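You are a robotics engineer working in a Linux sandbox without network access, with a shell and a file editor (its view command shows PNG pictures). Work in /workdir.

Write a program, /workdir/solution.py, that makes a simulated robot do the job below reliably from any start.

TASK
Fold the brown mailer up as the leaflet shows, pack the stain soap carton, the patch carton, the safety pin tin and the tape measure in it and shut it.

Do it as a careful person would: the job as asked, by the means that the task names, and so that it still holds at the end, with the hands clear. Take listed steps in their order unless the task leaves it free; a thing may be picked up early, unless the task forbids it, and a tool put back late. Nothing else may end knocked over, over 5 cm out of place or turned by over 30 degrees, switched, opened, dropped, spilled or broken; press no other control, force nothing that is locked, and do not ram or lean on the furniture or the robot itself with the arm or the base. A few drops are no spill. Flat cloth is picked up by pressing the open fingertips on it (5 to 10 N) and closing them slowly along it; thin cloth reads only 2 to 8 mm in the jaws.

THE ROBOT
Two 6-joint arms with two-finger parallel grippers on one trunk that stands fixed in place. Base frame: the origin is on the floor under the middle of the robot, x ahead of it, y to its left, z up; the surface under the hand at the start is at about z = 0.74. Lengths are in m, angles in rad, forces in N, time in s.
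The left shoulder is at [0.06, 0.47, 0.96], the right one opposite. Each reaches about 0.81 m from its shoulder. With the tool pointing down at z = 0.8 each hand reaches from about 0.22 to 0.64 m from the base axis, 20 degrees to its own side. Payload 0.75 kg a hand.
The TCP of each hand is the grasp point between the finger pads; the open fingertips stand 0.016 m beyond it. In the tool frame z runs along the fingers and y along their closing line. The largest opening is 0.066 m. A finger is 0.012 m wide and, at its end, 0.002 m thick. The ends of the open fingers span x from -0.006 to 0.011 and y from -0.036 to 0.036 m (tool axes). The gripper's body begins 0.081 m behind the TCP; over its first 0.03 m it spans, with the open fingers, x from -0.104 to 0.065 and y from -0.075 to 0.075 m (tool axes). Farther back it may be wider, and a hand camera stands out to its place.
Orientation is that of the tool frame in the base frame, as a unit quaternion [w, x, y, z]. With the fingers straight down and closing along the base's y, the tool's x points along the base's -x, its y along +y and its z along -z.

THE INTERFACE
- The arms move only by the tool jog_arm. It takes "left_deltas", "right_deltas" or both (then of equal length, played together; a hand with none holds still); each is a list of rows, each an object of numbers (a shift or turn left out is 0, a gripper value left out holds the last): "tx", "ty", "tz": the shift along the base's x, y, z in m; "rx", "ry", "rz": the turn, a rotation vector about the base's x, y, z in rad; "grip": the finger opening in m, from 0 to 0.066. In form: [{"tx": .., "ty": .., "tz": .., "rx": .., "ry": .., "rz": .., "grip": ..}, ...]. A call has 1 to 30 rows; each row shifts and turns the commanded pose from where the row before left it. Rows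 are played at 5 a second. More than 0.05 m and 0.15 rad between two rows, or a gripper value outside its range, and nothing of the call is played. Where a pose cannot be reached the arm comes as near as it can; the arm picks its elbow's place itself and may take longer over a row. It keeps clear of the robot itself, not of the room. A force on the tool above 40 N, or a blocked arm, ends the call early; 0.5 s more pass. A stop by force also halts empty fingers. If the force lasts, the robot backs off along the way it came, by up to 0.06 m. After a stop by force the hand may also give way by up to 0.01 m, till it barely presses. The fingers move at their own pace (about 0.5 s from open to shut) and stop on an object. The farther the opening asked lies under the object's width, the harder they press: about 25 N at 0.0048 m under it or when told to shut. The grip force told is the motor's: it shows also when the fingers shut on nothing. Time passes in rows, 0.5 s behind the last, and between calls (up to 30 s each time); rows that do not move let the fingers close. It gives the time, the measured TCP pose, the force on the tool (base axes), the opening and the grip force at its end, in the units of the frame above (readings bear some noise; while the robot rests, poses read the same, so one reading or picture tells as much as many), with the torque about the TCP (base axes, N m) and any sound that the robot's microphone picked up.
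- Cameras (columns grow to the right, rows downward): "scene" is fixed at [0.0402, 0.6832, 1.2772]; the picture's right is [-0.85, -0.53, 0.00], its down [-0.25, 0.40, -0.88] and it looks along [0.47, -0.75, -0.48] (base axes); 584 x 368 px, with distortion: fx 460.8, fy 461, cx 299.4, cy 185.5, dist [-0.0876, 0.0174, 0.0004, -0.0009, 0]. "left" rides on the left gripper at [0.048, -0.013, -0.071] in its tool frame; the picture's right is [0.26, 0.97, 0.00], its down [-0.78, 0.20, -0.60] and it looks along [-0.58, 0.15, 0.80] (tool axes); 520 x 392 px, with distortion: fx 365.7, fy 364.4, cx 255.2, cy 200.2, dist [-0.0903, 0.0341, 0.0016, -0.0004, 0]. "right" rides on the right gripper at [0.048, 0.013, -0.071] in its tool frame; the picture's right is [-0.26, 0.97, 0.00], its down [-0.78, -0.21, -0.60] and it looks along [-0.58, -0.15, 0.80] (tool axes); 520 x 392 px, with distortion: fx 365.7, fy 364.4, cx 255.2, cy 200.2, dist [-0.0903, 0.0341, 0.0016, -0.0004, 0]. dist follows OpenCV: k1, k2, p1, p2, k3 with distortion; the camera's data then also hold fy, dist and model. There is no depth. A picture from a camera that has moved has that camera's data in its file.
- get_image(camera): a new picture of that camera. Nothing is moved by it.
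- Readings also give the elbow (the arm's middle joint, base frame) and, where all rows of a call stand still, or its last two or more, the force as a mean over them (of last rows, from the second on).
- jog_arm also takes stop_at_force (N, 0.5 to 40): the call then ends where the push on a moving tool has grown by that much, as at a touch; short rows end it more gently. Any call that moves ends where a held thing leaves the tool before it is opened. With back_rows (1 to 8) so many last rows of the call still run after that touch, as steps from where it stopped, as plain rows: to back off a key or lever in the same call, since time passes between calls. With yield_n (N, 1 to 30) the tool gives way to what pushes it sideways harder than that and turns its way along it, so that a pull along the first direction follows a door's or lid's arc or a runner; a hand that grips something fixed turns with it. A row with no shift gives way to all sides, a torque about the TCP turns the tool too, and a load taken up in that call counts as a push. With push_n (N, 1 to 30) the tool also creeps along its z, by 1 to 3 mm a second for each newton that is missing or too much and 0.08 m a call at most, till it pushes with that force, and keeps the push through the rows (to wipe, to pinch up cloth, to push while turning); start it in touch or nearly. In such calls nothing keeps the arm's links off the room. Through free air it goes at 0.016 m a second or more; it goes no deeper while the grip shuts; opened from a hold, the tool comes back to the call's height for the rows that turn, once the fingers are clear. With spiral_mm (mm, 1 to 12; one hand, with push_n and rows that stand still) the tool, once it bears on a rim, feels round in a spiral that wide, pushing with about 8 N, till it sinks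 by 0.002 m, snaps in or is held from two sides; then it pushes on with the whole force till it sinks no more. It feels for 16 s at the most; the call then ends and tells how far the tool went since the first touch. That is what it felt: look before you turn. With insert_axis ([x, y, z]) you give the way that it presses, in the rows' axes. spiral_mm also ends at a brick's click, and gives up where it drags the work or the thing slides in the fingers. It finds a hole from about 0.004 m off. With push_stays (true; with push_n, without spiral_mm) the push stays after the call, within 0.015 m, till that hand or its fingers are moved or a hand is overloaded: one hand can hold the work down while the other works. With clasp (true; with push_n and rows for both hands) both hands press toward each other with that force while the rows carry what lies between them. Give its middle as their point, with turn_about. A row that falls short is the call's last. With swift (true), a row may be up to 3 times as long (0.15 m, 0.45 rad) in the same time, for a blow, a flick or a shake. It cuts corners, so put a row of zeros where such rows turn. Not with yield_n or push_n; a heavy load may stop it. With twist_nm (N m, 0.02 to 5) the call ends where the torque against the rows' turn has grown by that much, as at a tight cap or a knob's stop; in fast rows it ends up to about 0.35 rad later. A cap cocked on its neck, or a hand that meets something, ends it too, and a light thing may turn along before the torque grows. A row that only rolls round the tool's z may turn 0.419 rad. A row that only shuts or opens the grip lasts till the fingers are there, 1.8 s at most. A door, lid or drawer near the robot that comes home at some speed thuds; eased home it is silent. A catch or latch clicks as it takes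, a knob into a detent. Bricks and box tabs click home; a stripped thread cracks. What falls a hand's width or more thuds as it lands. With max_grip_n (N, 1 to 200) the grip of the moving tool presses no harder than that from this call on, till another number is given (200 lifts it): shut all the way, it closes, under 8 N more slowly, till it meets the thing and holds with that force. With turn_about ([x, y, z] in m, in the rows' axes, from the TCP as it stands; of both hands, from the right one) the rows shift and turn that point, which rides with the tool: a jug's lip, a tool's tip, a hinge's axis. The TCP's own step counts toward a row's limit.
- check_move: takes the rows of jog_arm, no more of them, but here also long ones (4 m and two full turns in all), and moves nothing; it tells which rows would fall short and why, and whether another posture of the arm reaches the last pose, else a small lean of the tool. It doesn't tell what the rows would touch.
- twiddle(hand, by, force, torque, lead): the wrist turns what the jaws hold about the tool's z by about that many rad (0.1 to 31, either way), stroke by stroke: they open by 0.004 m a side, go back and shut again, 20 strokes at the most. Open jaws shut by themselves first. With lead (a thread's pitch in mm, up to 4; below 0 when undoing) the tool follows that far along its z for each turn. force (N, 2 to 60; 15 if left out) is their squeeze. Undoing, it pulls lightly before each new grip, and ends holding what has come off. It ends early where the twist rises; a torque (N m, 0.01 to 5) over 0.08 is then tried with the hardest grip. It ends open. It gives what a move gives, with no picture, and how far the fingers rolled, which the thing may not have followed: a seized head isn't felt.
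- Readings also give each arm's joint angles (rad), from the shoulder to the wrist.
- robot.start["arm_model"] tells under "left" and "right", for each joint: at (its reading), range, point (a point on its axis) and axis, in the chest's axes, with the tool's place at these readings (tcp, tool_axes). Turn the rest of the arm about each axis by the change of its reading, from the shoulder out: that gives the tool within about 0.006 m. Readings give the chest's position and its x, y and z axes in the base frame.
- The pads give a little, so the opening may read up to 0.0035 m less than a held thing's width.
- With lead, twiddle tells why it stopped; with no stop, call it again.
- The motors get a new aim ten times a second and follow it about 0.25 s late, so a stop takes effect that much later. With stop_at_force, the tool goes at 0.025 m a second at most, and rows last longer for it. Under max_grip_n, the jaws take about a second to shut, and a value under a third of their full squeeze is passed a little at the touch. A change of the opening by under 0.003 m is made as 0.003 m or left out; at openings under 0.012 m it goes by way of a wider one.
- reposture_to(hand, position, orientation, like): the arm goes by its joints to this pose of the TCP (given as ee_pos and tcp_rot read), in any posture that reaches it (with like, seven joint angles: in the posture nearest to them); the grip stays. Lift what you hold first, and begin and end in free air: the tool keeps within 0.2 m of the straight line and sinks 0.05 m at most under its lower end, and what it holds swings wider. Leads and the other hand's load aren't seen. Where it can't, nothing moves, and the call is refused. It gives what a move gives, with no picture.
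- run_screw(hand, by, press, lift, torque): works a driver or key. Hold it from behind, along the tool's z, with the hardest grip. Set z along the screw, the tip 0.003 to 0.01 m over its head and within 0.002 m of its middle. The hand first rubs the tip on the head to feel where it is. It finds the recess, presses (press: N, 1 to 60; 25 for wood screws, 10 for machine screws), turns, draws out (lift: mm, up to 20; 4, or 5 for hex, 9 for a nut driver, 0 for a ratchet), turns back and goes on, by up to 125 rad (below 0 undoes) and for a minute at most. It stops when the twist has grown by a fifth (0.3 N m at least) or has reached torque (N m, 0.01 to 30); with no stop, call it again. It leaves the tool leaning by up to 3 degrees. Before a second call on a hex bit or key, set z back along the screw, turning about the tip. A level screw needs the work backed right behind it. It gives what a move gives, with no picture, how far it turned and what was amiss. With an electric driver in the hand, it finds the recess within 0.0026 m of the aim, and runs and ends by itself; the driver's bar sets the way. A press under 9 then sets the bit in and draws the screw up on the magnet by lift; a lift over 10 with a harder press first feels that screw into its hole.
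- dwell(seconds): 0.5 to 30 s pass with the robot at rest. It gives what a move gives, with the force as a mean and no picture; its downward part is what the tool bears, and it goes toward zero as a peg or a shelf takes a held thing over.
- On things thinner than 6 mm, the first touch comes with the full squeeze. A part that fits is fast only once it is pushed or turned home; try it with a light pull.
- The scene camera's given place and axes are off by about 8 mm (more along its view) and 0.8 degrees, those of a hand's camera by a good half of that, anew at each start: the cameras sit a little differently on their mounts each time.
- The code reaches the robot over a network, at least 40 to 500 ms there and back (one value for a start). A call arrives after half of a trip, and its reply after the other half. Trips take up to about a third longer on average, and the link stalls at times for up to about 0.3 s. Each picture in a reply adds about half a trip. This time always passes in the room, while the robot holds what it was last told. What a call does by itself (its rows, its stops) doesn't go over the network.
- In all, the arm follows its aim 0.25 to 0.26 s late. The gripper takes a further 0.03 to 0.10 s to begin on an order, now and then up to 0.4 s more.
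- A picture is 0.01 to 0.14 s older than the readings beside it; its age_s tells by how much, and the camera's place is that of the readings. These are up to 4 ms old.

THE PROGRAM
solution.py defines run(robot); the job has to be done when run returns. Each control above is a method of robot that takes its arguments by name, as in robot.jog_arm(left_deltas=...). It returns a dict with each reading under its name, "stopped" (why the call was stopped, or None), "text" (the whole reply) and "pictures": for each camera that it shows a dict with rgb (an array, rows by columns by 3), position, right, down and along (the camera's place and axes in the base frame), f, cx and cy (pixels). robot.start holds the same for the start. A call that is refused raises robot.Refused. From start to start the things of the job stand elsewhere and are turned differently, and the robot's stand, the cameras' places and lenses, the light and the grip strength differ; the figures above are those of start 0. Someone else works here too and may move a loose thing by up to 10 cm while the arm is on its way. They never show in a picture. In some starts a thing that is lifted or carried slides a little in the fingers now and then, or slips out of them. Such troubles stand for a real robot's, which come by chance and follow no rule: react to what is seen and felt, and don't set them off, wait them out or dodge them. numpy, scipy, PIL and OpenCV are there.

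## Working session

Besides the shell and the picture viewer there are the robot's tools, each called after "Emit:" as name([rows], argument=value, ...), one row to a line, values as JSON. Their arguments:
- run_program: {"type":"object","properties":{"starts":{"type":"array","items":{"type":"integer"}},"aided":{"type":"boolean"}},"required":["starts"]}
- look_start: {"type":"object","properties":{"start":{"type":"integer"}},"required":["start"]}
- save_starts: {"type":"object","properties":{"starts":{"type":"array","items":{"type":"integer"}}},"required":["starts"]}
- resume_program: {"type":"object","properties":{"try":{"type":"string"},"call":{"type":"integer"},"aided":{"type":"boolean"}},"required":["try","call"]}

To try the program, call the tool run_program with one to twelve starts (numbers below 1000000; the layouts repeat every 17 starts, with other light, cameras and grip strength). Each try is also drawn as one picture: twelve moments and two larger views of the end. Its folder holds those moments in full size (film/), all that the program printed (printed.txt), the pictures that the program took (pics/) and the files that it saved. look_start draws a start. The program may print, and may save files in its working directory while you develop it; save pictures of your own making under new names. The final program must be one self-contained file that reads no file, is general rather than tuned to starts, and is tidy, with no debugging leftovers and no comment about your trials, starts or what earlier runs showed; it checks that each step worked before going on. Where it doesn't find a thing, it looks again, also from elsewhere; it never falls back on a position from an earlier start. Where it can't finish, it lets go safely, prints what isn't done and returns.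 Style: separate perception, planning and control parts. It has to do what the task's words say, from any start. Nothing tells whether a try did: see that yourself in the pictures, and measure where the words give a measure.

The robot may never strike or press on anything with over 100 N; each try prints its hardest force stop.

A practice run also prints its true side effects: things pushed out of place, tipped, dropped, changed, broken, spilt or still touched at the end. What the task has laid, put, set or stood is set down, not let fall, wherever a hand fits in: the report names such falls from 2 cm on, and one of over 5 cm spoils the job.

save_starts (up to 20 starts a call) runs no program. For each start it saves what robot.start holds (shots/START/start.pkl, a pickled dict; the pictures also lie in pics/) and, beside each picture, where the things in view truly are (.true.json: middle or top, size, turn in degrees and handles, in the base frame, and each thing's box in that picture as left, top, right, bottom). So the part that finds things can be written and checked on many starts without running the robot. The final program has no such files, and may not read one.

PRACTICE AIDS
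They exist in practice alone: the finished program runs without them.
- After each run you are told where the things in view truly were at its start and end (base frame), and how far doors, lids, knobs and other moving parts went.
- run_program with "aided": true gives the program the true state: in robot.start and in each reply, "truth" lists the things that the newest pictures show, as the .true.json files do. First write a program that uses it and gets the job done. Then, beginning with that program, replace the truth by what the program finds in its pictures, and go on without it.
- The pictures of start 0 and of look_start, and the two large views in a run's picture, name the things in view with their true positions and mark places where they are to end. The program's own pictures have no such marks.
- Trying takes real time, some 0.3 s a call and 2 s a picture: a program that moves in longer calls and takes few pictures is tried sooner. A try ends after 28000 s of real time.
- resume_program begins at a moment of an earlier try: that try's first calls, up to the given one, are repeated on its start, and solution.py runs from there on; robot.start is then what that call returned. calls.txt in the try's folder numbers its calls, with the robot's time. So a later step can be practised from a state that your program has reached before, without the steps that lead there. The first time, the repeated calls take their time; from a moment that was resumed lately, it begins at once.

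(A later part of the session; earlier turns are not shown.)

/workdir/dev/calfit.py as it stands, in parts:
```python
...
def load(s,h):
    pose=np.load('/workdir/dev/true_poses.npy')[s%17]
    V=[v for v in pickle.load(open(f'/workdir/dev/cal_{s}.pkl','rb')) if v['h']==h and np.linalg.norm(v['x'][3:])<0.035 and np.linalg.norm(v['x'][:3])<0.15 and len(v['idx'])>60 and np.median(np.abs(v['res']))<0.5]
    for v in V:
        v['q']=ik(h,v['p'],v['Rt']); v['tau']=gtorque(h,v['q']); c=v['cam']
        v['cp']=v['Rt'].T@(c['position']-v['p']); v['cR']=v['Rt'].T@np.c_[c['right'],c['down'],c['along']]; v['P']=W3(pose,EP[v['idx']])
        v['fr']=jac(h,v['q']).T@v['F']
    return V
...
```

```bash
cd /workdir; ls dev runs; cat dev/lib.py
```

```text
dev:
X_0.pkl
__pycache__
beam.py
blank.py
bundle.py
cal_0.pkl
calfit.py
calfit2.py
calfit3.py
ctl.py
fing.py
geo.py
ident.py
ident2.py
kin.py
lib.py
mont.py
proj0.py
rect.py
rect2.py
tips.py
true_poses.npy

runs:
002_start0
003_start0
004_start0
005_start0
006_start0
007_start0
import numpy as np, pickle, cv2
from scipy.spatial.transform import Rotation as Rot
np.set_printoptions(precision=4,suppress=True,linewidth=160)
def rv(v): return Rot.from_rotvec(v).as_matrix()
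def qmat(q): return Rot.from_quat([q[1],q[2],q[3],q[0]]).as_matrix()
def matq(R):
    q=Rot.from_matrix(R).as_quat(); return [float(q[3]),float(q[0]),float(q[1]),float(q[2])]
def logR(R): return Rot.from_matrix(R).as_rotvec()
def Rx(a): return rv([a,0,0])
def Ry(a): return rv([0,a,0])
def Rz(a): return rv([0,0,a])
def unit(v): v=np.asarray(v,float); return v/np.linalg.norm(v)
D=np.pi/180
SG={'left':-1,'right':1}
L1=np.hypot(0.05955,0.3); A0=np.arctan2(0.05955,0.3); L2=0.3; L3=0.1997
R0=np.array([[0,0,1.],[0,1,0],[-1,0,0]])
DOWN=np.diag([-1.,1,-1])
LIM=np.array([[-3.054,3.054],[-1.815,1.2217],[0.035,3.106],[-3.054,3.054],[-1.8326,2.199],[-3.054,3.054]])
def shoulder(h): return np.array([0.06,-0.47*SG[h],0.96])
def fk(h,q,full=False):
    s=SG[h]; R1=Rz(s*q[0]); R2=R1@Ry(q[1]); e=shoulder(h)+R2@[0.05955,0,0.3]
    R3=R2@Ry(q[2]-np.pi/2); w=e+R3@[0.3,0,0]; R4=R3@Rx(s*q[3]); R5=R4@Ry(q[4]); R6=R5@Rx(s*q[5])
    p=w+R6@[L3,0,0]
    if full:
        ax=np.array([[0,0,s],R1[:,1],R1[:,1],s*R3[:,0],R4[:,1],s*R5[:,0]]); pt=np.array([shoulder(h),shoulder(h),e,w,w,w])
        return p,R6@R0,ax,pt
    return p,R6@R0
def jac(h,q):
    p,R,ax,pt=fk(h,q,True)
    return np.vstack([np.cross(ax,p-pt).T,ax.T])
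def ik(h,p,R):
    s=SG[h]; w=np.asarray(p)-L3*R[:,2]-shoulder(h); psi=np.arctan2(w[1],w[0]); r=np.hypot(w[0],w[1]); d=np.linalg.norm(w)
    c=(d*d-L1*L1-L2*L2)/(2*L1*L2)
    if abs(c)>1: return None
    b=np.arccos(c); th=np.arctan2(r,w[2])-np.arctan2(L2*np.sin(b),L1+L2*np.cos(b))
    q1=th-A0; q2=b+A0
    M=(Rz(psi)@Ry(q1+q2-np.pi/2)).T@R@R0.T
    q4=np.arccos(np.clip(M[0,0],-1,1)); q3=np.arctan2(M[1,0],-M[2,0]); q5=np.arctan2(M[0,1],M[0,2])
    return np.array([s*psi,q1,q2,s*q3,q4,s*q5])
def margin(q): return -1 if q is None else float(min((q-LIM[:,0]).min(),(LIM[:,1]-q).min()))
def frame(z,y):
    z=unit(z); y=unit(np.asarray(y,float)-np.dot(y,z)*z); return np.c_[np.cross(y,z),y,z]
def framex(z,x):
    z=unit(z); x=unit(np.asarray(x,float)-np.dot(x,z)*z); return np.c_[x,np.cross(z,x),z]
def project(cam,P,R=None,t=None):
    R=np.array([cam['right'],cam['down'],cam['along']]) if R is None else R
    t=cam['position'] if t is None else t
    q=(np.atleast_2d(P)-t)@R.T
    x,y=q[:,0]/q[:,2],q[:,1]/q[:,2]
    k1,k2,p1,p2,k3=cam['dist']; r2=x*x+y*y
    d=1+k1*r2+k2*r2*r2
    xd=x*d+2*p1*x*y+p2*(r2+2*x*x); yd=y*d+p1*(r2+2*y*y)+2*p2*x*y
    return np.c_[cam['f']*xd+cam['cx'],cam['fy']*yd+cam['cy']]
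def q6(r,h): q=r[h+'_joint angles']; return np.array([q[0],q[1],q[3],q[4],q[5],q[6]])
class Bot:
    def __init__(s,robot):
        s.r=robot; s.last=robot.start; s.log=[('start',robot.start)]
        s.cmd={h:s.pose(h) for h in SG}
    def pose(s,h): return np.array(s.last[h+'_ee_pos']),qmat(s.last[h+'_tcp_rot'])
    def rec(s,tag,r):
        r=dict(r); r['cmd']=dict(s.cmd); s.log.append((tag,r))
        if 'left_ee_pos' in r: s.last=r
        return r
    def save(s,name='log.pkl'): pickle.dump(s.log,open(name,'wb'))
    def pic(s,c,tag='pic'): return s.rec(tag,s.r.get_image(camera=c))
    def rows(s,h,way,lin,ang,n=None):
        p,R=s.cmd[h]; out=[]
        for w in way:
            P,Q=np.asarray(w[0],float),w[1]; v=logR(Q@R.T)
            k=n or max(1,int(np.ceil(max(np.linalg.norm(P-p)/lin,np.linalg.norm(v)/ang)-1e-9)))
            for i in range(k):
                d=(P-p)/k; row=dict(tx=d[0],ty=d[1],tz=d[2],rx=v[0]/k,ry=v[1]/k,rz=v[2]/k)
                row={a:float(b) for a,b in row.items()}
                if len(w)>2 and w[2] is not None: row['grip']=float(w[2])
                out.append(row)
            p,R=P,Q
        s.cmd[h]=(p,R); return out
    def go(s,lin=0.04,ang=0.14,tag='go',rest=0,n=None,opt={},**ways):
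        rows={h:s.rows(h,w,lin,ang,n) for h,w in ways.items()}
        m=max(len(r) for r in rows.values())+rest
        for h in rows: rows[h]+=[{'tx':0.0}]*(m-len(rows[h]))
        for i in range(0,m,30):
            r=s.rec(tag,s.r.jog_arm(**{h+'_deltas':v[i:i+30] for h,v in rows.items()},**opt))
            if r['stopped']:
                print('STOP',tag,r['stopped']); s.cmd={h:s.pose(h) for h in SG}; break
        return r
    def show(s,h,tag=''):
        p,R=s.pose(h); print(tag,h,'p',p,'err mm',np.round((p-s.cmd[h][0])*1e3,1),'deg',np.round(logR(R@s.cmd[h][1].T)/D,1),'F',s.last[h+'_wrist_force'],'op',s.last[h+'_opening'])
SHORT={'front wall':'F','back wall':'B','lid':'L','tuck flap':'T'}
for _s,_c in(('left','l'),('right','r')):
    for _n,_k in(('front ear','fe'),('back ear','be'),('outer wall','o'),('wall top','t'),('inner wall','i'),('lid wing','w')): SHORT[_s+' '+_n]=_c+_k
def truth(r):
    out={}
    for t in r.get('truth',[]):
        n=t['name']
        if n=='brown mailer': out['pose']=(*t['centre'],t['yaw']+90,t['tilt'])
        elif n[13:] in SHORT: out[SHORT[n[13:]]]=t['now']
    return out
def tstr(r,keys=None):
    t=truth(r); return ' '.join(f'{k}={v}' for k,v in t.items() if (keys is None and (k=='pose' or abs(v)>0.5)) or (keys and k in keys))
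class MF:
    def __init__(s,x,y,a): s.o=np.array([x,y,0.74]); s.R=Rz(a)
    def p(s,u,v,w): return s.o+s.R@[u,v,w]
    def d(s,*a): return s.R@np.array(a,float)
    def inv(s,p): return s.R.T@(p-s.o)
def at(P,R,tip): return np.asarray(P)-R@np.asarray(tip,float),R
CAMP={'left':np.array([0.048,-0.013,-0.071]),'right':np.array([0.048,0.013,-0.071])}
def _camR(a,r):
    a=unit(a); r=unit(np.array(r)-np.dot(r,a)*a); return np.c_[r,np.cross(a,r),a]
CAMR={'left':_camR([-0.58,0.15,0.80],[0.26,0.97,0]),'right':_camR([-0.58,-0.15,0.80],[-0.26,0.97,0])}
def look(h,c,target,right):
    R=_camR(np.asarray(target)-np.asarray(c),right)@CAMR[h].T
    return np.asarray(c)-R@CAMP[h],R
def jway(h,a,b,lin=0.045,ang=0.14):
    qa,qb=ik(h,*a[:2]),ik(h,*b[:2])
    for n in range(1,200):
        w=[fk(h,qa+(qb-qa)*k/n) for k in range(n+1)]
        if all(np.linalg.norm(u[0]-v[0])<lin and np.linalg.norm(logR(u[1]@v[1].T))<ang for u,v in zip(w,w[1:])): break
    return [(*x,*b[2:]) for x in w[1:]]
```

```bash
cd /workdir; cat dev/ctl.py; cat solution.py
```

```text
import sys; sys.path.insert(0,'/workdir/dev')
from lib import *
GIVE=np.array([0.0027,0.0027,0.0033,0.0135,0.0072,0.0135])
FRIC=np.array([0.0051,0.0012,0.004,0.0022,0.002,0.005]); FRICG=np.array([0,0.0015,0.0008,0.0015,0.0015,0])
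def gtorque(h,q):
    p,R,ax,pt=fk(h,q,True); s,e,w=pt[0],pt[2],pt[3]
    ms=[(0.79,s+(e-s)*0.69,2),(0.32,e+(w-e)*0.35,3),(0.41,e+(w-e)*0.84,4),(0.12,w+R[:,2]*0.046,5),(0.6,w+R[:,2]*0.11-R[:,0]*0.015,6)]
    return np.array([sum(np.dot(ax[j],np.cross(c-pt[j],[0,0,-9.81*m])) for m,c,k in ms if j<k) for j in range(6)])
class Way:
    def __init__(s,p,R,grip=None,F=None,joint=False,step=None): s.p=np.asarray(p,float); s.R=R; s.grip=grip; s.F=np.zeros(3) if F is None else np.asarray(F,float); s.joint=joint; s.step=step
class Arm:
    def __init__(s,h,r):
        s.h=h; s.off=np.zeros(6); s.bt=np.zeros(3); s.flex=np.zeros(6); s.B=np.eye(3); s.slip=np.zeros(6); s.read(r); s.anchor()
    def read(s,r):
        s.q=ik(s.h,np.array(r[s.h+'_ee_pos']),qmat(r[s.h+'_tcp_rot'])); q=q6(r,s.h)
        s.q=q if s.q is None or np.abs(s.q-q).max()>0.02 else (s.q+q)/2
        s.F=np.array(r.get(s.h+'_mean force',r[s.h+'_wrist_force'])); s.opening=r[s.h+'_opening']
    def anchor(s):
        s.slip[:]=0; s.aim=fk(s.h,s.servo(s.q,s.slip)); s.goal=s.q.copy(); s.push=np.zeros(3); s.n=0
    def true(s,q=None):
        q=s.q if q is None else q
        p,R=fk(s.h,q+s.off+s.flex*gtorque(s.h,q)); S=shoulder(s.h); return S+s.B@(p-S)+s.bt,s.B@R
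    def motor(s,p,R):
        S=shoulder(s.h); q=ik(s.h,S+s.B.T@(p-s.bt-S),s.B.T@R)
        if margin(q)<0: raise ValueError(f'{s.h} cannot reach {p} {q}')
        q=q-s.off; return q-s.flex*gtorque(s.h,q)
    def servo(s,q,slip,F=np.zeros(3)):
        g=gtorque(s.h,q)-jac(s.h,q)[:3].T@F
        return q-GIVE*g+slip*(FRIC+FRICG*np.abs(g))
    def plan(s,ways,step,turn):
        out=[]; q=s.goal; F0=s.push
        for w in ways:
            p0,Ra=s.true(q); q0=q; q1=s.motor(w.p,w.R); v=logR(w.R@Ra.T); st=w.step or step
            if w.joint: n=max(np.abs(q1-q0).max()/turn,np.linalg.norm(v)/turn,1.15*np.linalg.norm(w.p-p0)/st)
            else: n=max(np.linalg.norm(w.p-p0)/st,np.linalg.norm(v)/turn)
            n=max(1,int(np.ceil(max(n,np.linalg.norm(w.F-F0)/5)-1e-6)))
            for k in range(1,n+1):
                t=k/n; qk=q0+(q1-q0)*t if w.joint else s.motor(p0+(w.p-p0)*t,rv(v*t)@Ra)
                s.slip=np.clip(s.slip+(qk-q)/0.002,-1,1); q=qk
                out.append((*fk(s.h,s.servo(q,s.slip,F0+(w.F-F0)*t)),w.grip))
            F0=w.F
        s.goal=q; s.push=F0; rows=[]
        for p,R,g in out:
            d=p-s.aim[0]; v=logR(R@s.aim[1].T); n=int(np.ceil(max(np.linalg.norm(d)/0.049,np.linalg.norm(v)/0.148,1e-9)))
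            row=dict(zip(('tx','ty','tz','rx','ry','rz'),map(float,np.r_[d,v]/n)))
            if g is not None: row['grip']=float(g)
            rows+=[row]*n; s.aim=(p,R)
        return rows
    def learn(s):
        s.n+=1; k=max(1/s.n,0.3); p,R=fk(s.h,s.servo(s.q,s.slip))
        s.aim=(s.aim[0]+k*(p-s.aim[0]),s.aim[1]@rv(k*logR(s.aim[1].T@R)))
class Ctl:
    def __init__(s,robot,X=None):
        s.r=robot; s.last=robot.start; s.log=[('start',robot.start)]; s.arm={h:Arm(h,robot.start) for h in SG}
        for h,x in (X or {}).items():
            a=s.arm[h]; a.off=x['off']; a.bt=x['bt']; a.flex=x.get('flex',np.zeros(6)); a.B=rv(x.get('br',np.zeros(3)))
    def rec(s,tag,r):
        r=dict(r); r['aim']={h:a.aim for h,a in s.arm.items()}; s.log.append((tag,r))
        if 'left_ee_pos' in r:
            s.last=r
            for a in s.arm.values(): a.read(r)
        elif 'truth' in r: s.last['truth']=r['truth']
        return r
    def save(s): pickle.dump(s.log,open('log.pkl','wb'))
    def pic(s,*cs,tag='pic'):
        for c in cs: r=s.rec(tag,s.r.get_image(camera=c))
        return r['pictures'][c]
    def go(s,step=0.04,turn=0.13,free=False,rest=0,opt={},tag='go',**ways):
        rows={h:s.arm[h].plan(w,step,turn) for h,w in ways.items()}
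        m=max(len(r) for r in rows.values())+rest
        for h in rows: rows[h]+=[{'tx':0.0}]*(m-len(rows[h]))
        for i in range(0,m,30):
            r=s.rec(tag,s.r.jog_arm(**{h+'_deltas':v[i:i+30] for h,v in rows.items()},**opt))
            if r['stopped']:
                print('STOP',tag,r['stopped'])
                for a in s.arm.values(): a.anchor()
                return r
        for h in ways:
            if free is True or free==h: s.arm[h].learn()
        return r
    def tip(s,h,t): p,R=s.arm[h].true(); return p+R@np.asarray(t)
def way(P,R,tip,**k): return Way(np.asarray(P)-R@np.asarray(tip,float),R,**k)
TIP=np.array([0.0032,0,0.016]); TIPN=np.array([0.0032,-0.033,0.016]); TIPP=np.array([0.0032,0.033,0.016])
def arc(c,r,a): return c[0]+r*np.cos(a),c[1]+r*np.sin(a)
import sys; sys.path.insert(0,'/workdir/dev')
from ctl import *
def run(robot):
    b=Ctl(robot,pickle.load(open('/workdir/dev/X_0.pkl','rb'))); M=MF(0.3462,-0.1509,-0.2422)
    def rep(h,tip,tag=''):
        a=b.arm[h]; p,R=a.true(a.goal)
        print(tag,h[0],'goal',np.round(M.inv(p+R@tip)*1e3,1),'is',np.round(M.inv(b.tip(h,tip))*1e3,1),'F',np.round(M.R.T@a.F,1),tstr(b.last))
    t=35*D; RL=frame(M.d(0,-np.sin(t),-np.cos(t)),M.d(0,1,0))
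    t=45*D; RR=frame(M.d(0,np.sin(t),-np.cos(t)),M.d(0,1,1))
    b.go(free=True,right=[way(M.p(0,-0.255,0.15),RR,TIPN,joint=True)],left=[way(M.p(0,0.05,0.15),RL,TIP,grip=0,joint=True)])
    for z in(0.06,0.02,0.01):
        b.go(free=True,step=0.015,right=[way(M.p(0,-0.255,z),RR,TIPN)],left=[way(M.p(0,0.05,z),RL,TIP)]); rep('left',TIP); rep('right',TIPN)
    b.pic('scene','right')
    b.go(step=0.004,left=[way(M.p(0,0.05,0.003),RL,TIP),way(M.p(0,0.05,0.003),RL,TIP,F=(0,0,-12))],right=[way(M.p(0,-0.255,0),RR,TIPN),way(M.p(0,-0.255,0),RR,TIPN,F=(0,0,-3))],rest=2); rep('left',TIP); rep('right',TIPN)
    for v in np.arange(-0.246,-0.221,0.003):
        b.go(step=0.004,right=[way(M.p(0,v,0),RR,TIPN,F=(0,0,-2))],rest=2); rep('right',TIPN)
    b.pic('right')
    for z in (0,0.003,0.006,0.01,0.02):
        b.go(step=0.004,right=[way(M.p(0,v,z),RR,TIPN)],rest=2); rep('right',TIPN)
    b.pic('right')
    b.save()
```

View /workdir/start0/pics/000_scene.png

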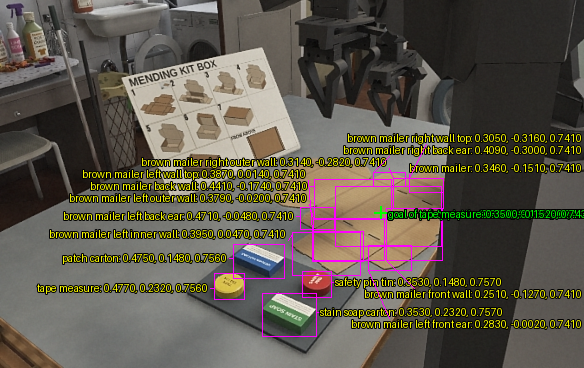

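```bash
cd /workdir; cat dev/blank.py dev/fing.py dev/calfit3.py dev/mont.py; python3 -c "
import numpy as np; print(np.round(np.load('dev/true_poses.npy'),3))"; cat runs/007_start0/printed.txt | tail -30
```

```text
import sys; sys.path.insert(0,'/workdir/dev')
from lib import *
from scipy.optimize import least_squares
HALF=np.array([(-129.2,11),(-129.2,100),(-127,100),(-124.4,136.3),(-111,160.8),(-71,160.8),(-69,158),(-67,166.3),(-63.3,166.3),(-60.3,232.4),(-45,232.4),(-44,234.2),(-25,234.2),(-24,232.4),(24,232.4),(25,234.2),(44,234.2),(45,232.4),(60.3,232.4),(63.3,166.3),(67,166.3),
 (69,158),(71,160.8),(111,160.8),(124.4,136.3),(127,100),(131.7,92.7),(133.1,102.7),(141.2,115.5),(150.9,124.4),(161.2,132.4),(186.6,147),(235.3,147),(253.7,92),(259.3,92),(259.3,87.3),(294.8,87.3),(304.9,84.4),(312.6,76.5),(315.3,66.5)])/1e3
OUT=np.vstack([HALF,HALF[::-1]*[1,-1],[(-0.1215,-0.0078),(-0.1183,0),(-0.1215,0.0078)]])
SLOTS=[np.array([(a,b),(a,b+.0045),(a+.027,b+.0045),(a+.027,b)]) for a in(-.0485,.0215) for b in (.0935,-.098)]
def samples(poly,step=0.004,flip=1):
    P=[];N=[];I=[]
    for i,(a,b) in enumerate(zip(poly,np.roll(poly,-1,0))):
        L=np.linalg.norm(b-a)
        if L<0.009: continue
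        d=(b-a)/L
        for t in np.linspace(0.003,L-0.003,max(2,int(L/step))): P.append(a+d*t); N.append(flip*np.array([-d[1],d[0]])); I.append(i)
    return np.array(P),np.array(N),np.array(I)
EP,EN,EI=samples(OUT)
def chroma(cam):
    f=cam['rgb'].astype('f4'); return f[...,0]-f[...,2]
def finger_mask(cam):
    f=cv2.GaussianBlur(cam['rgb'],(0,0),1.0).astype('f4'); m=((f.max(2)<95)&(f[...,0]-f[...,2]<18)).astype('u1')
    m=cv2.morphologyEx(m,cv2.MORPH_OPEN,np.ones((5,5),'u1'))
    return cv2.dilate(m,np.ones((9,9),'u1'))>0
def W3(pose,uv,z=0.743):
    c,s=np.cos(pose[2]),np.sin(pose[2]); return np.c_[pose[0]+c*uv[:,0]-s*uv[:,1],pose[1]+s*uv[:,0]+c*uv[:,1],np.full(len(uv),z)]
def bil(im,p): return cv2.remap(im,p[...,0].astype('f4'),p[...,1].astype('f4'),cv2.INTER_LINEAR,borderValue=float('nan'))
def edges(cam,R,t,P,Pn,rng,C,mask):
    ok=((P-t)@R[2])>0.05
    q=(P-t)@R.T; ok&=np.hypot(q[:,0],q[:,1])<1.1*q[:,2]
    a=project(cam,P,R,t); b=project(cam,P+Pn*0.001,R,t); tg=project(cam,P+np.cross(Pn,[0,0,1])*0.001,R,t)-a
    n=np.c_[-tg[:,1],tg[:,0]]; n/=np.linalg.norm(n,axis=1)[:,None]; n*=np.sign(((b-a)*n).sum(1))[:,None]
    s=np.arange(-rng-2,rng+2.01,0.5); L=a[:,None]+s[None,:,None]*n[:,None]
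    v=bil(C,L); v[bil(mask,L)>0]=np.nan
    g=v[:,:-4]-v[:,4:]; bad=np.isnan(g); g[bad]=0; k=np.clip(g.argmax(1),1,g.shape[1]-2); i=np.arange(len(k))
    y0,y1,y2=g[i,k-1],g[i,k],g[i,k+1]; d=np.clip(0.5*(y0-y2)/np.minimum(y0-2*y1+y2,-1e-6),-1,1)
    ok&=(y1>10)&~bad[i,k-1]&~bad[i,k+1]&~bad[:,g.shape[1]//2]
    return ok,a+(s[2:-2][k]+0.5*d)[:,None]*n,n
def fitcam(cam,pose):
    R0_=np.array([cam['right'],cam['down'],cam['along']]); t0=cam['position']
    C=cv2.GaussianBlur(chroma(cam),(0,0),0.8); mask=finger_mask(cam).astype('f4')
    P=W3(pose,EP); Pn=W3([0,0,pose[2]],EN,0)
    g=np.stack(np.meshgrid(np.arange(-.17,.35,.008),np.arange(-.27,.27,.008)),-1).reshape(-1,2)
    ins=np.array([cv2.pointPolygonTest((OUT*1e3).astype('f4'),(float(a*1e3),float(b*1e3)),False) for a,b in g])
    f=cam['rgb'].astype('f4'); card=np.clip(((f[...,0]-f[...,2])/(f.sum(2)+1)-0.08)*20,-1,1); card[(f[...,0]-f[...,1])>1.1*(f[...,1]-f[...,2])]=-1; card[mask>0]=0
    best=None; G=W3(pose,g); vis=(G-t0)@R0_[2]>0.08; G=G[vis]; ins=ins[vis]
    for rz in np.arange(-6,6.1,2)*D:
        R=rv([0,0,rz])@R0_; px=project(cam,G,R,t0)
        for dx in range(-48,49,6):
            for dy in range(-48,49,6):
                sc=np.nansum(bil(card,(px+[dx,dy])[None])[0]*ins)
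                if best is None or sc>best[0]: best=(sc,rv([-dy/365,dx/365,0])@R)
    R=best[1]; x=np.r_[logR(R.T@R0_),0,0,0]
    for rng in (12,8,5,3,2):
        R=R0_@rv(x[:3]).T; ok,e,n=edges(cam,R,t0+x[3:],P,Pn,rng,C,mask)
        fun=lambda x:np.r_[((project(cam,P[ok],R0_@rv(x[:3]).T,t0+x[3:])-e[ok])*n[ok]).sum(1),x[3:]/0.03]
        o=least_squares(fun,x,loss='cauchy',f_scale=rng/4); x=o.x
    return dict(x=x,R=R0_@rv(x[:3]).T,t=t0+x[3:],idx=np.nonzero(ok)[0],e=e[ok],n=n[ok],res=o.fun[:-3])
if __name__=='__main__':
    run,s=sys.argv[1],int(sys.argv[2]); pose=np.load('/workdir/dev/true_poses.npy')[s%17]
    log=pickle.load(open(f'/workdir/runs/{run}/log.pkl','rb')); out=[]
    for i,(tag,r) in enumerate(log):
        if tag!='cal': continue
        h=list(r['pictures'])[0]; cam=r['pictures'][h]; f=fitcam(cam,pose); rd=log[i-1][1]
        p,R=np.array(rd[h+'_ee_pos']),qmat(rd[h+'_tcp_rot'])
        f.update(h=h,q=q6(rd,h),p=p,Rt=R,cam={k:v for k,v in cam.items() if k!='rgb'},F=np.r_[rd[h+'_wrist_force'],rd[h+'_moment']]); out.append(f)
        print(h[0],len(f['idx']),'%.2f'%np.median(np.abs(f['res'])),'rot(tool)',np.round(R.T@f['x'][:3]/D,1),'t(world)',np.round(f['x'][3:]*1e3,1),np.round(f['q'],1))
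    pickle.dump(out,open(f'/workdir/dev/cal_{s}.pkl','wb'))
import sys; sys.path.insert(0,'/workdir/dev')
from blank import *
NOM={h:(np.array([0.048,0.0128*s,-0.0706]),Rot.from_euler('ZYZ',[-165.1*s,36.63,-90],degrees=True).as_matrix()) for h,s in SG.items()}
# xa(outer corner) ya  slopeAx slopeAy | xT0 xT1 | slopeBx slopeBy | zA
FG=np.array([0.00809,0.00247,0.20917,0.40389,0.00809,-0.00166,-0.35082,0.09423,0.0])
def finger_pts(g,half=0.033):
    P=[];T=[];N=[]
    for s in(-1,1):
        for t in np.linspace(0.003,0.03,8): P.append((g[0]+g[2]*t,s*(half+g[1]+g[3]*t),0.016-t)); T.append((g[2],s*g[3],-1)); N.append((1,0,0))
        for t in np.linspace(0.2,0.8,6): P.append((g[4]+(g[5]-g[4])*t,s*half,0.016+g[8]*(t-0.5))); T.append((1,0,0)); N.append((0,-s,0.5))
        for t in np.linspace(0.003,0.045,10): P.append((g[5]+g[6]*t,s*(half+g[7]*t),0.016-t)); T.append((g[6],s*g[7],-1)); N.append((-1,-s,0))
    return np.array(P),np.array(T,float),np.array(N,float)
def mount(h,m): return (rv(m[:3])@NOM[h][1]).T,NOM[h][0]+m[3:]
def finger_edges(cam,h,g,gray):
    P,T,N=finger_pts(g); G=np.log(gray+5); m=np.zeros(6)
    def geo(m):
        R,t=mount(h,m); a=project(cam,P,R,t); tg=project(cam,P+T*1e-3,R,t)-a; n=np.c_[-tg[:,1],tg[:,0]]; n/=np.linalg.norm(n,axis=1)[:,None]
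        return a,n*np.sign(((project(cam,P+N*1e-3,R,t)-a)*n).sum(1))[:,None]
    best=(-9,m)
    for d in np.stack(np.meshgrid(*[np.arange(-.010,.0101,.002)]*3),-1).reshape(-1,3):
        a,n=geo(np.r_[0,0,0,d]); sc=np.nansum(np.minimum(bil(G,(a+5*n)[None])-bil(G,(a-5*n)[None]),0.6))
        if sc>best[0]: best=(sc,np.r_[0,0,0,d])
    m=best[1]
    for rng in(9,5,3):
        a,n=geo(m); s=np.arange(-rng-1.5,rng+1.51,0.5); v=bil(gray,a[:,None]+s[None,:,None]*n[:,None]); gr=np.nan_to_num(v[:,3:]-v[:,:-3]); s=s[3:]-0.75
        k=np.clip(gr.argmax(1),1,gr.shape[1]-2); i=np.arange(len(k)); y0,y1,y2=gr[i,k-1],gr[i,k],gr[i,k+1]; ok=y1>8
        e=a+(s[k]+0.5*np.clip(0.5*(y0-y2)/np.minimum(y0-2*y1+y2,-1e-6),-1,1))[:,None]*n
        o=least_squares(lambda m:np.r_[((project(cam,P,*mount(h,m))-e)*n).sum(1)[ok],m[:3]/0.006,m[3:]/0.004],m,loss='cauchy',f_scale=rng/3); m=o.x
    return dict(h=h,cam={k:v for k,v in cam.items() if k!='rgb'},e=e,n=n,ok=ok,m=m,res=o.fun[:-6])
def gray(c): return cv2.GaussianBlur(c['rgb'],(0,0),0.7).astype('f4').mean(2)
if __name__=='__main__':
    g=FG
    for it in range(2):
        F=[]
        for s in range(17):
            d=pickle.load(open(f'shots/{s}/start.pkl','rb'))
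            for h in SG: F.append(finger_edges(d['pictures'][h],h,g,gray(d['pictures'][h])))
        def fun(x):
            P=finger_pts(x[:9])[0]; M=x[9:].reshape(-1,6)
            return np.r_[np.concatenate([((project(f['cam'],P,*mount(f['h'],m))-f['e'])*f['n']).sum(1)[f['ok']] for f,m in zip(F,M)]),(M/([0.006]*3+[0.003]*3)).ravel()*0.3,x[0]*1e4-x[4]*1e4]
        o=least_squares(fun,np.r_[g,np.ravel([f['m'] for f in F])],loss='soft_l1',f_scale=0.5,x_scale='jac',max_nfev=25); g=o.x[:9]; M=o.x[9:].reshape(-1,6)
        print(np.round(g,5).tolist(),np.median(np.abs(o.fun)),'std',M[:,:3].std(0)/D,M[:,3:].std(0)*1e3,'start0',M[:2,:3]/D,M[:2,3:]*1e3)
import sys; sys.path.insert(0,'/workdir/dev')
from calfit import *
from fing import *
G=dict(off=[3*D]*6,mr=[0.4*D]*3,mt=[0.004]*3,flex=np.array([0,1,1,3,3,3])*D,fric=[1*D]*6,bt=[0.008]*3,br=[1*D]*3,len=[0.005]*3,tt=[0.005]*3)
def toolpose(h,q,X,tau=0,fr=0):
    g=lambda k,n=6:X.get(k,np.zeros(n))
    p,R,ax,pt=fk(h,q+g('off')+g('flex')*tau+g('fric')*fr,True); l=g('len',3); p=p+l[0]*unit(pt[2]-pt[1])+l[1]*unit(pt[3]-pt[2])+l[2]*R[:,2]
    B=rv(g('br',3)); return pt[0]+B@(p-pt[0])+g('bt',3)+R@g('tt',3),B@R
def campose(v,X):
    p,R=toolpose(v['h'],v['q'],X,v['tau'],np.tanh(v['fr']/[1,1,1,.1,.1,.05])); Rm,tm=mount(v['h'],np.r_[X['mr'],X['mt']])
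    return Rm@R.T,p+R@tm
def prep(s,h,run):
    V=load(s,h); cp=np.mean([v['cp'] for v in V],0); cR=Rot.from_matrix([v['cR'] for v in V]).mean().as_matrix()
    for v in V:
        c=v['cam']; R=Rot.from_matrix(np.c_[c['right'],c['down'],c['along']]).as_matrix()@cR.T; v['q']=ik(h,c['position']-R@cp,R)
    log=pickle.load(open(f'/workdir/runs/{run}/log.pkl','rb')); cams=[r['pictures'][h] for t,r in log if t=='cal' and h in r['pictures']]
    return V,finger_edges(cams[0],h,FG,np.percentile([gray(c) for c in cams],70,axis=0).astype('f4'))
def fit(V,f,keys,wf=2):
    sig=np.concatenate([G[k] for k in keys]); cut=np.cumsum([len(G[k]) for k in keys])[:-1]; FP=finger_pts(FG)[0]
    un=lambda x:dict(zip(keys,np.split(x*sig,cut)))
    def fun(x):
        X=un(x); r=[((project(v['cam'],v['P'],*campose(v,X))-v['e'])*v['n']).sum(1) for v in V]
        return np.r_[np.concatenate(r),wf*((project(f['cam'],FP,*mount(f['h'],np.r_[X['mr'],X['mt']]))-f['e'])*f['n']).sum(1)[f['ok']],x*2]
    o=least_squares(fun,np.zeros(len(sig)),loss='soft_l1',f_scale=0.5); return un(o.x),o
def fmt(X): return ' '.join(f"{k} {np.round(v*(1e3 if k in('mt','bt','len','tt') else 1/D),2)}" for k,v in X.items())
if __name__=='__main__':
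    run,s=sys.argv[1],int(sys.argv[2]); out={}
    tl=pickle.load(open('runs/003_start0/log.pkl','rb'))
    for h in SG:
        V,f=prep(s,h,run); print(h)
        for ex,wf in ((['bt'],0),(['bt'],2),(['bt','br'],2),(['bt','flex'],2),(['bt','tt'],2),(['bt','br','flex','fric'],2),(['bt','br','flex'],2)):
            X,o=fit(V,f,['off','mr','mt']+ex,wf); print('  med %.2f cost %.0f'%(np.median(np.abs(o.fun)),o.cost),fmt(X))
            if s==0:
                r=tl[7 if h=='left' else 23][1]; q=ik(h,np.array(r[h+'_ee_pos']),qmat(r[h+'_tcp_rot'])); p,R=toolpose(h,q,X,gtorque(h,q))
                print('     touch z',[round((p+R@[x,0 if h=='left' else -0.033,0.016])[2]*1e3-740,1) for x in(-0.0016,0.008)],r[h+'_wrist_force'])
        out[h]=X
    pickle.dump(out,open(f'dev/X_{s}.pkl','wb'))
import sys
from PIL import Image, ImageDraw
import glob
def mont(files,cols=3,scale=1.0,out='/tmp/m.png'):
    ims=[Image.open(f).convert('RGB') for f in files]
    W=int(max(i.size[0] for i in ims)*scale); H=int(max(i.size[1] for i in ims)*scale)
    o=Image.new('RGB',(W*cols,H*((len(ims)+cols-1)//cols)))
    for k,(im,f) in enumerate(zip(ims,files)):
        im=im.resize((int(im.size[0]*scale),int(im.size[1]*scale)),Image.LANCZOS)
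        ImageDraw.Draw(im).text((3,3),f.split('/')[-1],fill=(255,255,0))
        o.paste(im,((k%cols)*W,(k//cols)*H))
    o.save(out)
if __name__=='__main__':
    mont(sys.argv[3:],int(sys.argv[1]),float(sys.argv[2]))
[[ 0.346 -0.151 -0.242]
 [ 0.269 -0.055  0.112]
 [ 0.296 -0.13   0.095]
 [ 0.238 -0.177 -0.065]
 [ 0.307 -0.238 -0.039]
 [ 0.31  -0.204  0.105]
 [ 0.299 -0.215 -0.139]
 [ 0.248 -0.262 -0.036]
 [ 0.344 -0.15  -0.317]
 [ 0.248 -0.172  0.049]
 [ 0.287 -0.244 -0.212]
 [ 0.308 -0.191 -0.208]
 [ 0.24  -0.155  0.174]
 [ 0.285 -0.07   0.   ]
 [ 0.298 -0.194  0.279]
 [ 0.272 -0.16  -0.042]
 [ 0.309 -0.248 -0.025]]
 r goal [  -0. -255.   60.] is [  -1.1 -255.7   58.8] F [1.2 0.7 2. ] pose=(0.346, -0.151, 0.741, -14.0, 0)
 l goal [ 0. 50. 20.] is [-2.3 51.8 18.8] F [-4.8  5.2  1.5] pose=(0.346, -0.151, 0.741, -14.0, 0)
 r goal [  -0. -255.   20.] is [  -2.2 -257.4   20.4] F [-1.1 -0.3  2.3] pose=(0.346, -0.151, 0.741, -14.0, 0)
 l goal [ 0. 50. 10.] is [ 0.4 48.3 13.6] F [-2.1  1.2  1. ] pose=(0.346, -0.151, 0.741, -14.0, 0)
 r goal [  -0. -255.   10.] is [  -2.  -257.2    9.9] F [-0.7 -0.9  2.3] pose=(0.346, -0.151, 0.741, -14.0, 0)
 l goal [ 0. 50.  3.] is [-1.2 49.9  1.3] F [-1.6  1.6  6.4] pose=(0.346, -0.151, 0.741, -14.0, 0)
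 r goal [  -0. -255.   -0.] is [  -0.8 -256.2    0.6] F [-4.2 -6.3 11.8] pose=(0.346, -0.151, 0.741, -14.0, 0)
 r goal [  -0. -246.   -0.] is [  -0.6 -255.5    0.5] F [-10.2 -23.8  24.6] pose=(0.346, -0.151, 0.741, -14.0, 0)
STOP go stopped in row 3 (right hand): the force on the tool passed its limit at 46 N (the readings are from after the stop); the commanded pose is now the measured one
 r goal [  -0.8 -255.9    0.8] is [  -0.8 -255.9    0.8] F [-11.2 -27.2  26.9] pose=(0.346, -0.151, 0.741, -14.0, 0)
STOP go stopped in row 5 (right hand): the force on the tool passed its limit at 53 N (the readings are from after the stop); the commanded pose is now the measured one
 r goal [  -0.8 -255.8    0.6] is [  -0.8 -255.8    0.6] F [-0.7 -4.   6.4] pose=(0.346, -0.151, 0.742, -14.0, 0)
STOP go stopped in row 5 (right hand): the force on the tool passed its limit at 54 N (the readings are from after the stop); the commanded pose is now the measured one
 r goal [  -1.  -255.8    0.6] is [  -1.  -255.8    0.6] F [-1.9 -4.1  8.4] pose=(0.346, -0.151, 0.741, -14.0, 0)
STOP go stopped in row 5 (right hand): the force on the tool passed its limit at 49 N (the readings are from after the stop); the commanded pose is now the measured one
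 r goal [  -0.8 -255.5    0.7] is [  -0.8 -255.5    0.7] F [-2.  -4.1  5.7] pose=(0.346, -0.151, 0.742, -14.0, 0)
STOP go stopped in row 5 (right hand): the force on the tool passed its limit at 50 N (the readings are from after the stop); the commanded pose is now the measured one
 r goal [  -0.6 -255.6    0.6] is [  -0.6 -255.6    0.6] F [-0.7 -3.5  6.7] pose=(0.347, -0.151, 0.742, -14.0, 0)
STOP go stopped in row 5 (right hand): the force on the tool passed its limit at 48 N (the readings are from after the stop); the commanded pose is now the measured one
 r goal [  -0.6 -255.     0.7] is [  -0.6 -255.     0.7] F [-0.9 -3.7  6.3] pose=(0.347, -0.151, 0.742, -14.0, 0)
STOP go stopped in row 5 (right hand): the force on the tool passed its limit at 50 N (the readings are from after the stop); the commanded pose is now the measured one
 r goal [  -0.7 -254.7    0.8] is [  -0.7 -254.7    0.8] F [-1.7 -2.8  4.2] pose=(0.347, -0.151, 0.742, -14.0, 0)
STOP go stopped in row 6 (right hand): the force on the tool passed its limit at 47 N (the readings are from after the stop); the commanded pose is now the measured one
 r goal [   1.  -252.4    0.8] is [   1.  -252.4    0.8] F [-1.3 -5.4  5.5] pose=(0.347, -0.151, 0.742, -14.0, 0)
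STOP go stopped in row 6 (right hand): the force on the tool passed its limit at 51 N (the readings are from after the stop); the commanded pose is now the measured one
 r goal [   1.2 -251.7    0.9] is [   1.2 -251.7    0.9] F [ 0.2 -0.3  1.3] pose=(0.347, -0.151, 0.741, -14.0, 0)
 r goal [  -0. -222.    3.] is [  -0.9 -223.4    2.5] F [-1.4 -3.3  4.3] pose=(0.35, -0.144, 0.741, -14.0, 0)
 r goal [  -0. -222.    6.] is [  -1.4 -221.9    5.2] F [-0.2 -0.3 -3. ] pose=(0.35, -0.144, 0.742, -14.0, 0)
 r goal [  -0. -222.   10.] is [  -0.4 -221.6    9.1] F [ 1.5 -0.1 -3.8] pose=(0.35, -0.144, 0.742, -14.0, 0)
 r goal [  -0. -222.   20.] is [   0.1 -221.2   19.3] F [ 2.2 -0.4 -3.7] pose=(0.35, -0.144, 0.741, -14.0, 0)
```

```bash
cd /workdir; python3 - <<'E'
import json
d=json.load(open('shots/0/pics/'+sorted([f for f in __import__('os').listdir('shots/0/pics') if f.endswith('true.json') and 'scene' in f])[0]))
for t in (d if isinstance(d,list) else d.get('things',d)):
    print(json.dumps(t)[:420])
E
ls runs/007_start0 runs/007_start0/film
```

```text
{"name": "brown mailer", "centre": [0.346, -0.151, 0.741], "size": [0.206, 0.133, 0.003], "yaw": -104.0, "tilt": 0, "foot_top_z": [0.74, 0.743], "box": [335, 186, 441, 246]}
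{"name": "stain soap carton", "centre": [0.353, 0.232, 0.757], "size": [0.072, 0.044, 0.019], "yaw": 0.0, "tilt": 0, "foot_top_z": [0.748, 0.767], "box": [262, 293, 316, 336]}
{"name": "brown mailer inside", "top": [0.35, -0.152, 0.743], "size": [0.162, 0.106], "yaw": -104.0}
{"name": "patch carton", "centre": [0.475, 0.148, 0.756], "size": [0.08, 0.046, 0.017], "yaw": 0.0, "tilt": 0, "foot_top_z": [0.748, 0.765], "box": [233, 244, 284, 278]}
{"name": "safety pin tin", "centre": [0.353, 0.148, 0.757], "size": [0.05, 0.05, 0.018], "yaw": -90.0, "tilt": 0, "foot_top_z": [0.748, 0.766], "box": [302, 271, 331, 297]}
{"name": "tape measure", "centre": [0.477, 0.232, 0.756], "size": [0.054, 0.05, 0.017], "yaw": 0.0, "tilt": 0, "foot_top_z": [0.748, 0.765], "box": [214, 273, 244, 299]}
{"name": "brown mailer front wall", "centre": [0.251, -0.127, 0.741], "moves": "turns", "axis": [0.24, 0.97, 0.0], "pivot": [0.282, -0.135, 0.741], "now": 0.0, "shut_open": [90.0, 0.0], "box": [386, 208, 442, 260]}
{"name": "brown mailer left outer wall", "centre": [0.379, -0.02, 0.741], "moves": "turns", "axis": [0.97, -0.24, 0.0], "pivot": [0.371, -0.051, 0.741], "now": 0.0, "shut_open": [90.0, 0.0], "box": [313, 218, 384, 260]}
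{"name": "brown mailer back wall", "centre": [0.441, -0.174, 0.741], "moves": "turns", "axis": [-0.24, -0.97, 0.0], "pivot": [0.411, -0.167, 0.741], "now": -0.0, "shut_open": [90.0, 0.0], "box": [314, 179, 391, 219]}
{"name": "brown mailer left front ear", "centre": [0.283, -0.002, 0.741], "handles": [[0.293, 0.021, 0.741]], "moves": "turns", "axis": [0.97, -0.24, 0.0], "pivot": [0.274, -0.03, 0.741], "now": -0.0, "shut_open": [90.0, 0.0], "box": [368, 245, 411, 270]}
{"name": "brown mailer left wall top", "centre": [0.387, 0.014, 0.741], "moves": "turns", "axis": [0.97, -0.24, 0.0], "pivot": [0.386, 0.011, 0.741], "now": 0.0, "shut_open": [90.0, 0.0], "box": [312, 231, 363, 261]}
{"name": "brown mailer left back ear", "centre": [0.471, -0.048, 0.741], "handles": [[0.473, -0.023, 0.741]], "moves": "turns", "axis": [0.97, -0.24, 0.0], "pivot": [0.466, -0.078, 0.741], "now": 0.0, "shut_open": [90.0, 0.0], "box": [300, 207, 334, 229]}
{"name": "brown mailer left inner wall", "centre": [0.395, 0.047, 0.741], "handles": [[0.401, 0.07, 0.741]], "moves": "turns", "axis": [0.97, -0.24, 0.0], "pivot": [0.388, 0.017, 0.741], "now": 0.0, "shut_open": [90.0, 0.0], "box": [292, 232, 360, 275]}
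{"name": "brown mailer right outer wall", "centre": [0.314, -0.282, 0.741], "moves": "turns", "axis": [-0.97, 0.24, 0.0], "pivot": [0.321, -0.251, 0.741], "now": 0.0, "shut_open": [90.0, 0.0], "box": [393, 178, 443, 208]}
{"name": "brown mailer right back ear", "centre": [0.409, -0.3, 0.741], "handles": [[0.399, -0.323, 0.741]], "moves": "turns", "axis": [-0.97, 0.24, 0.0], "pivot": [0.418, -0.271, 0.741], "now": 0.0, "shut_open": [90.0, 0.0], "box": [373, 172, 405, 186]}
{"name": "brown mailer right wall top", "centre": [0.305, -0.316, 0.741], "moves": "turns", "axis": [-0.97, 0.24, 0.0], "pivot": [0.306, -0.312, 0.741], "now": 0.0, "shut_open": [90.0, 0.0], "box": [409, 178, 443, 192]}
runs/007_start0:
calls.txt
film
film.png
log.pkl
pics
printed.txt
solution.py

runs/007_start0/film:
00_0s.png
01_5s.png
02_5s.png
03_8s.png
04_14s.png
05_19s.png
06_19s.png
07_24s.png
08_31s.png
09_36s.png
10_36s.png
11_36s.png
```

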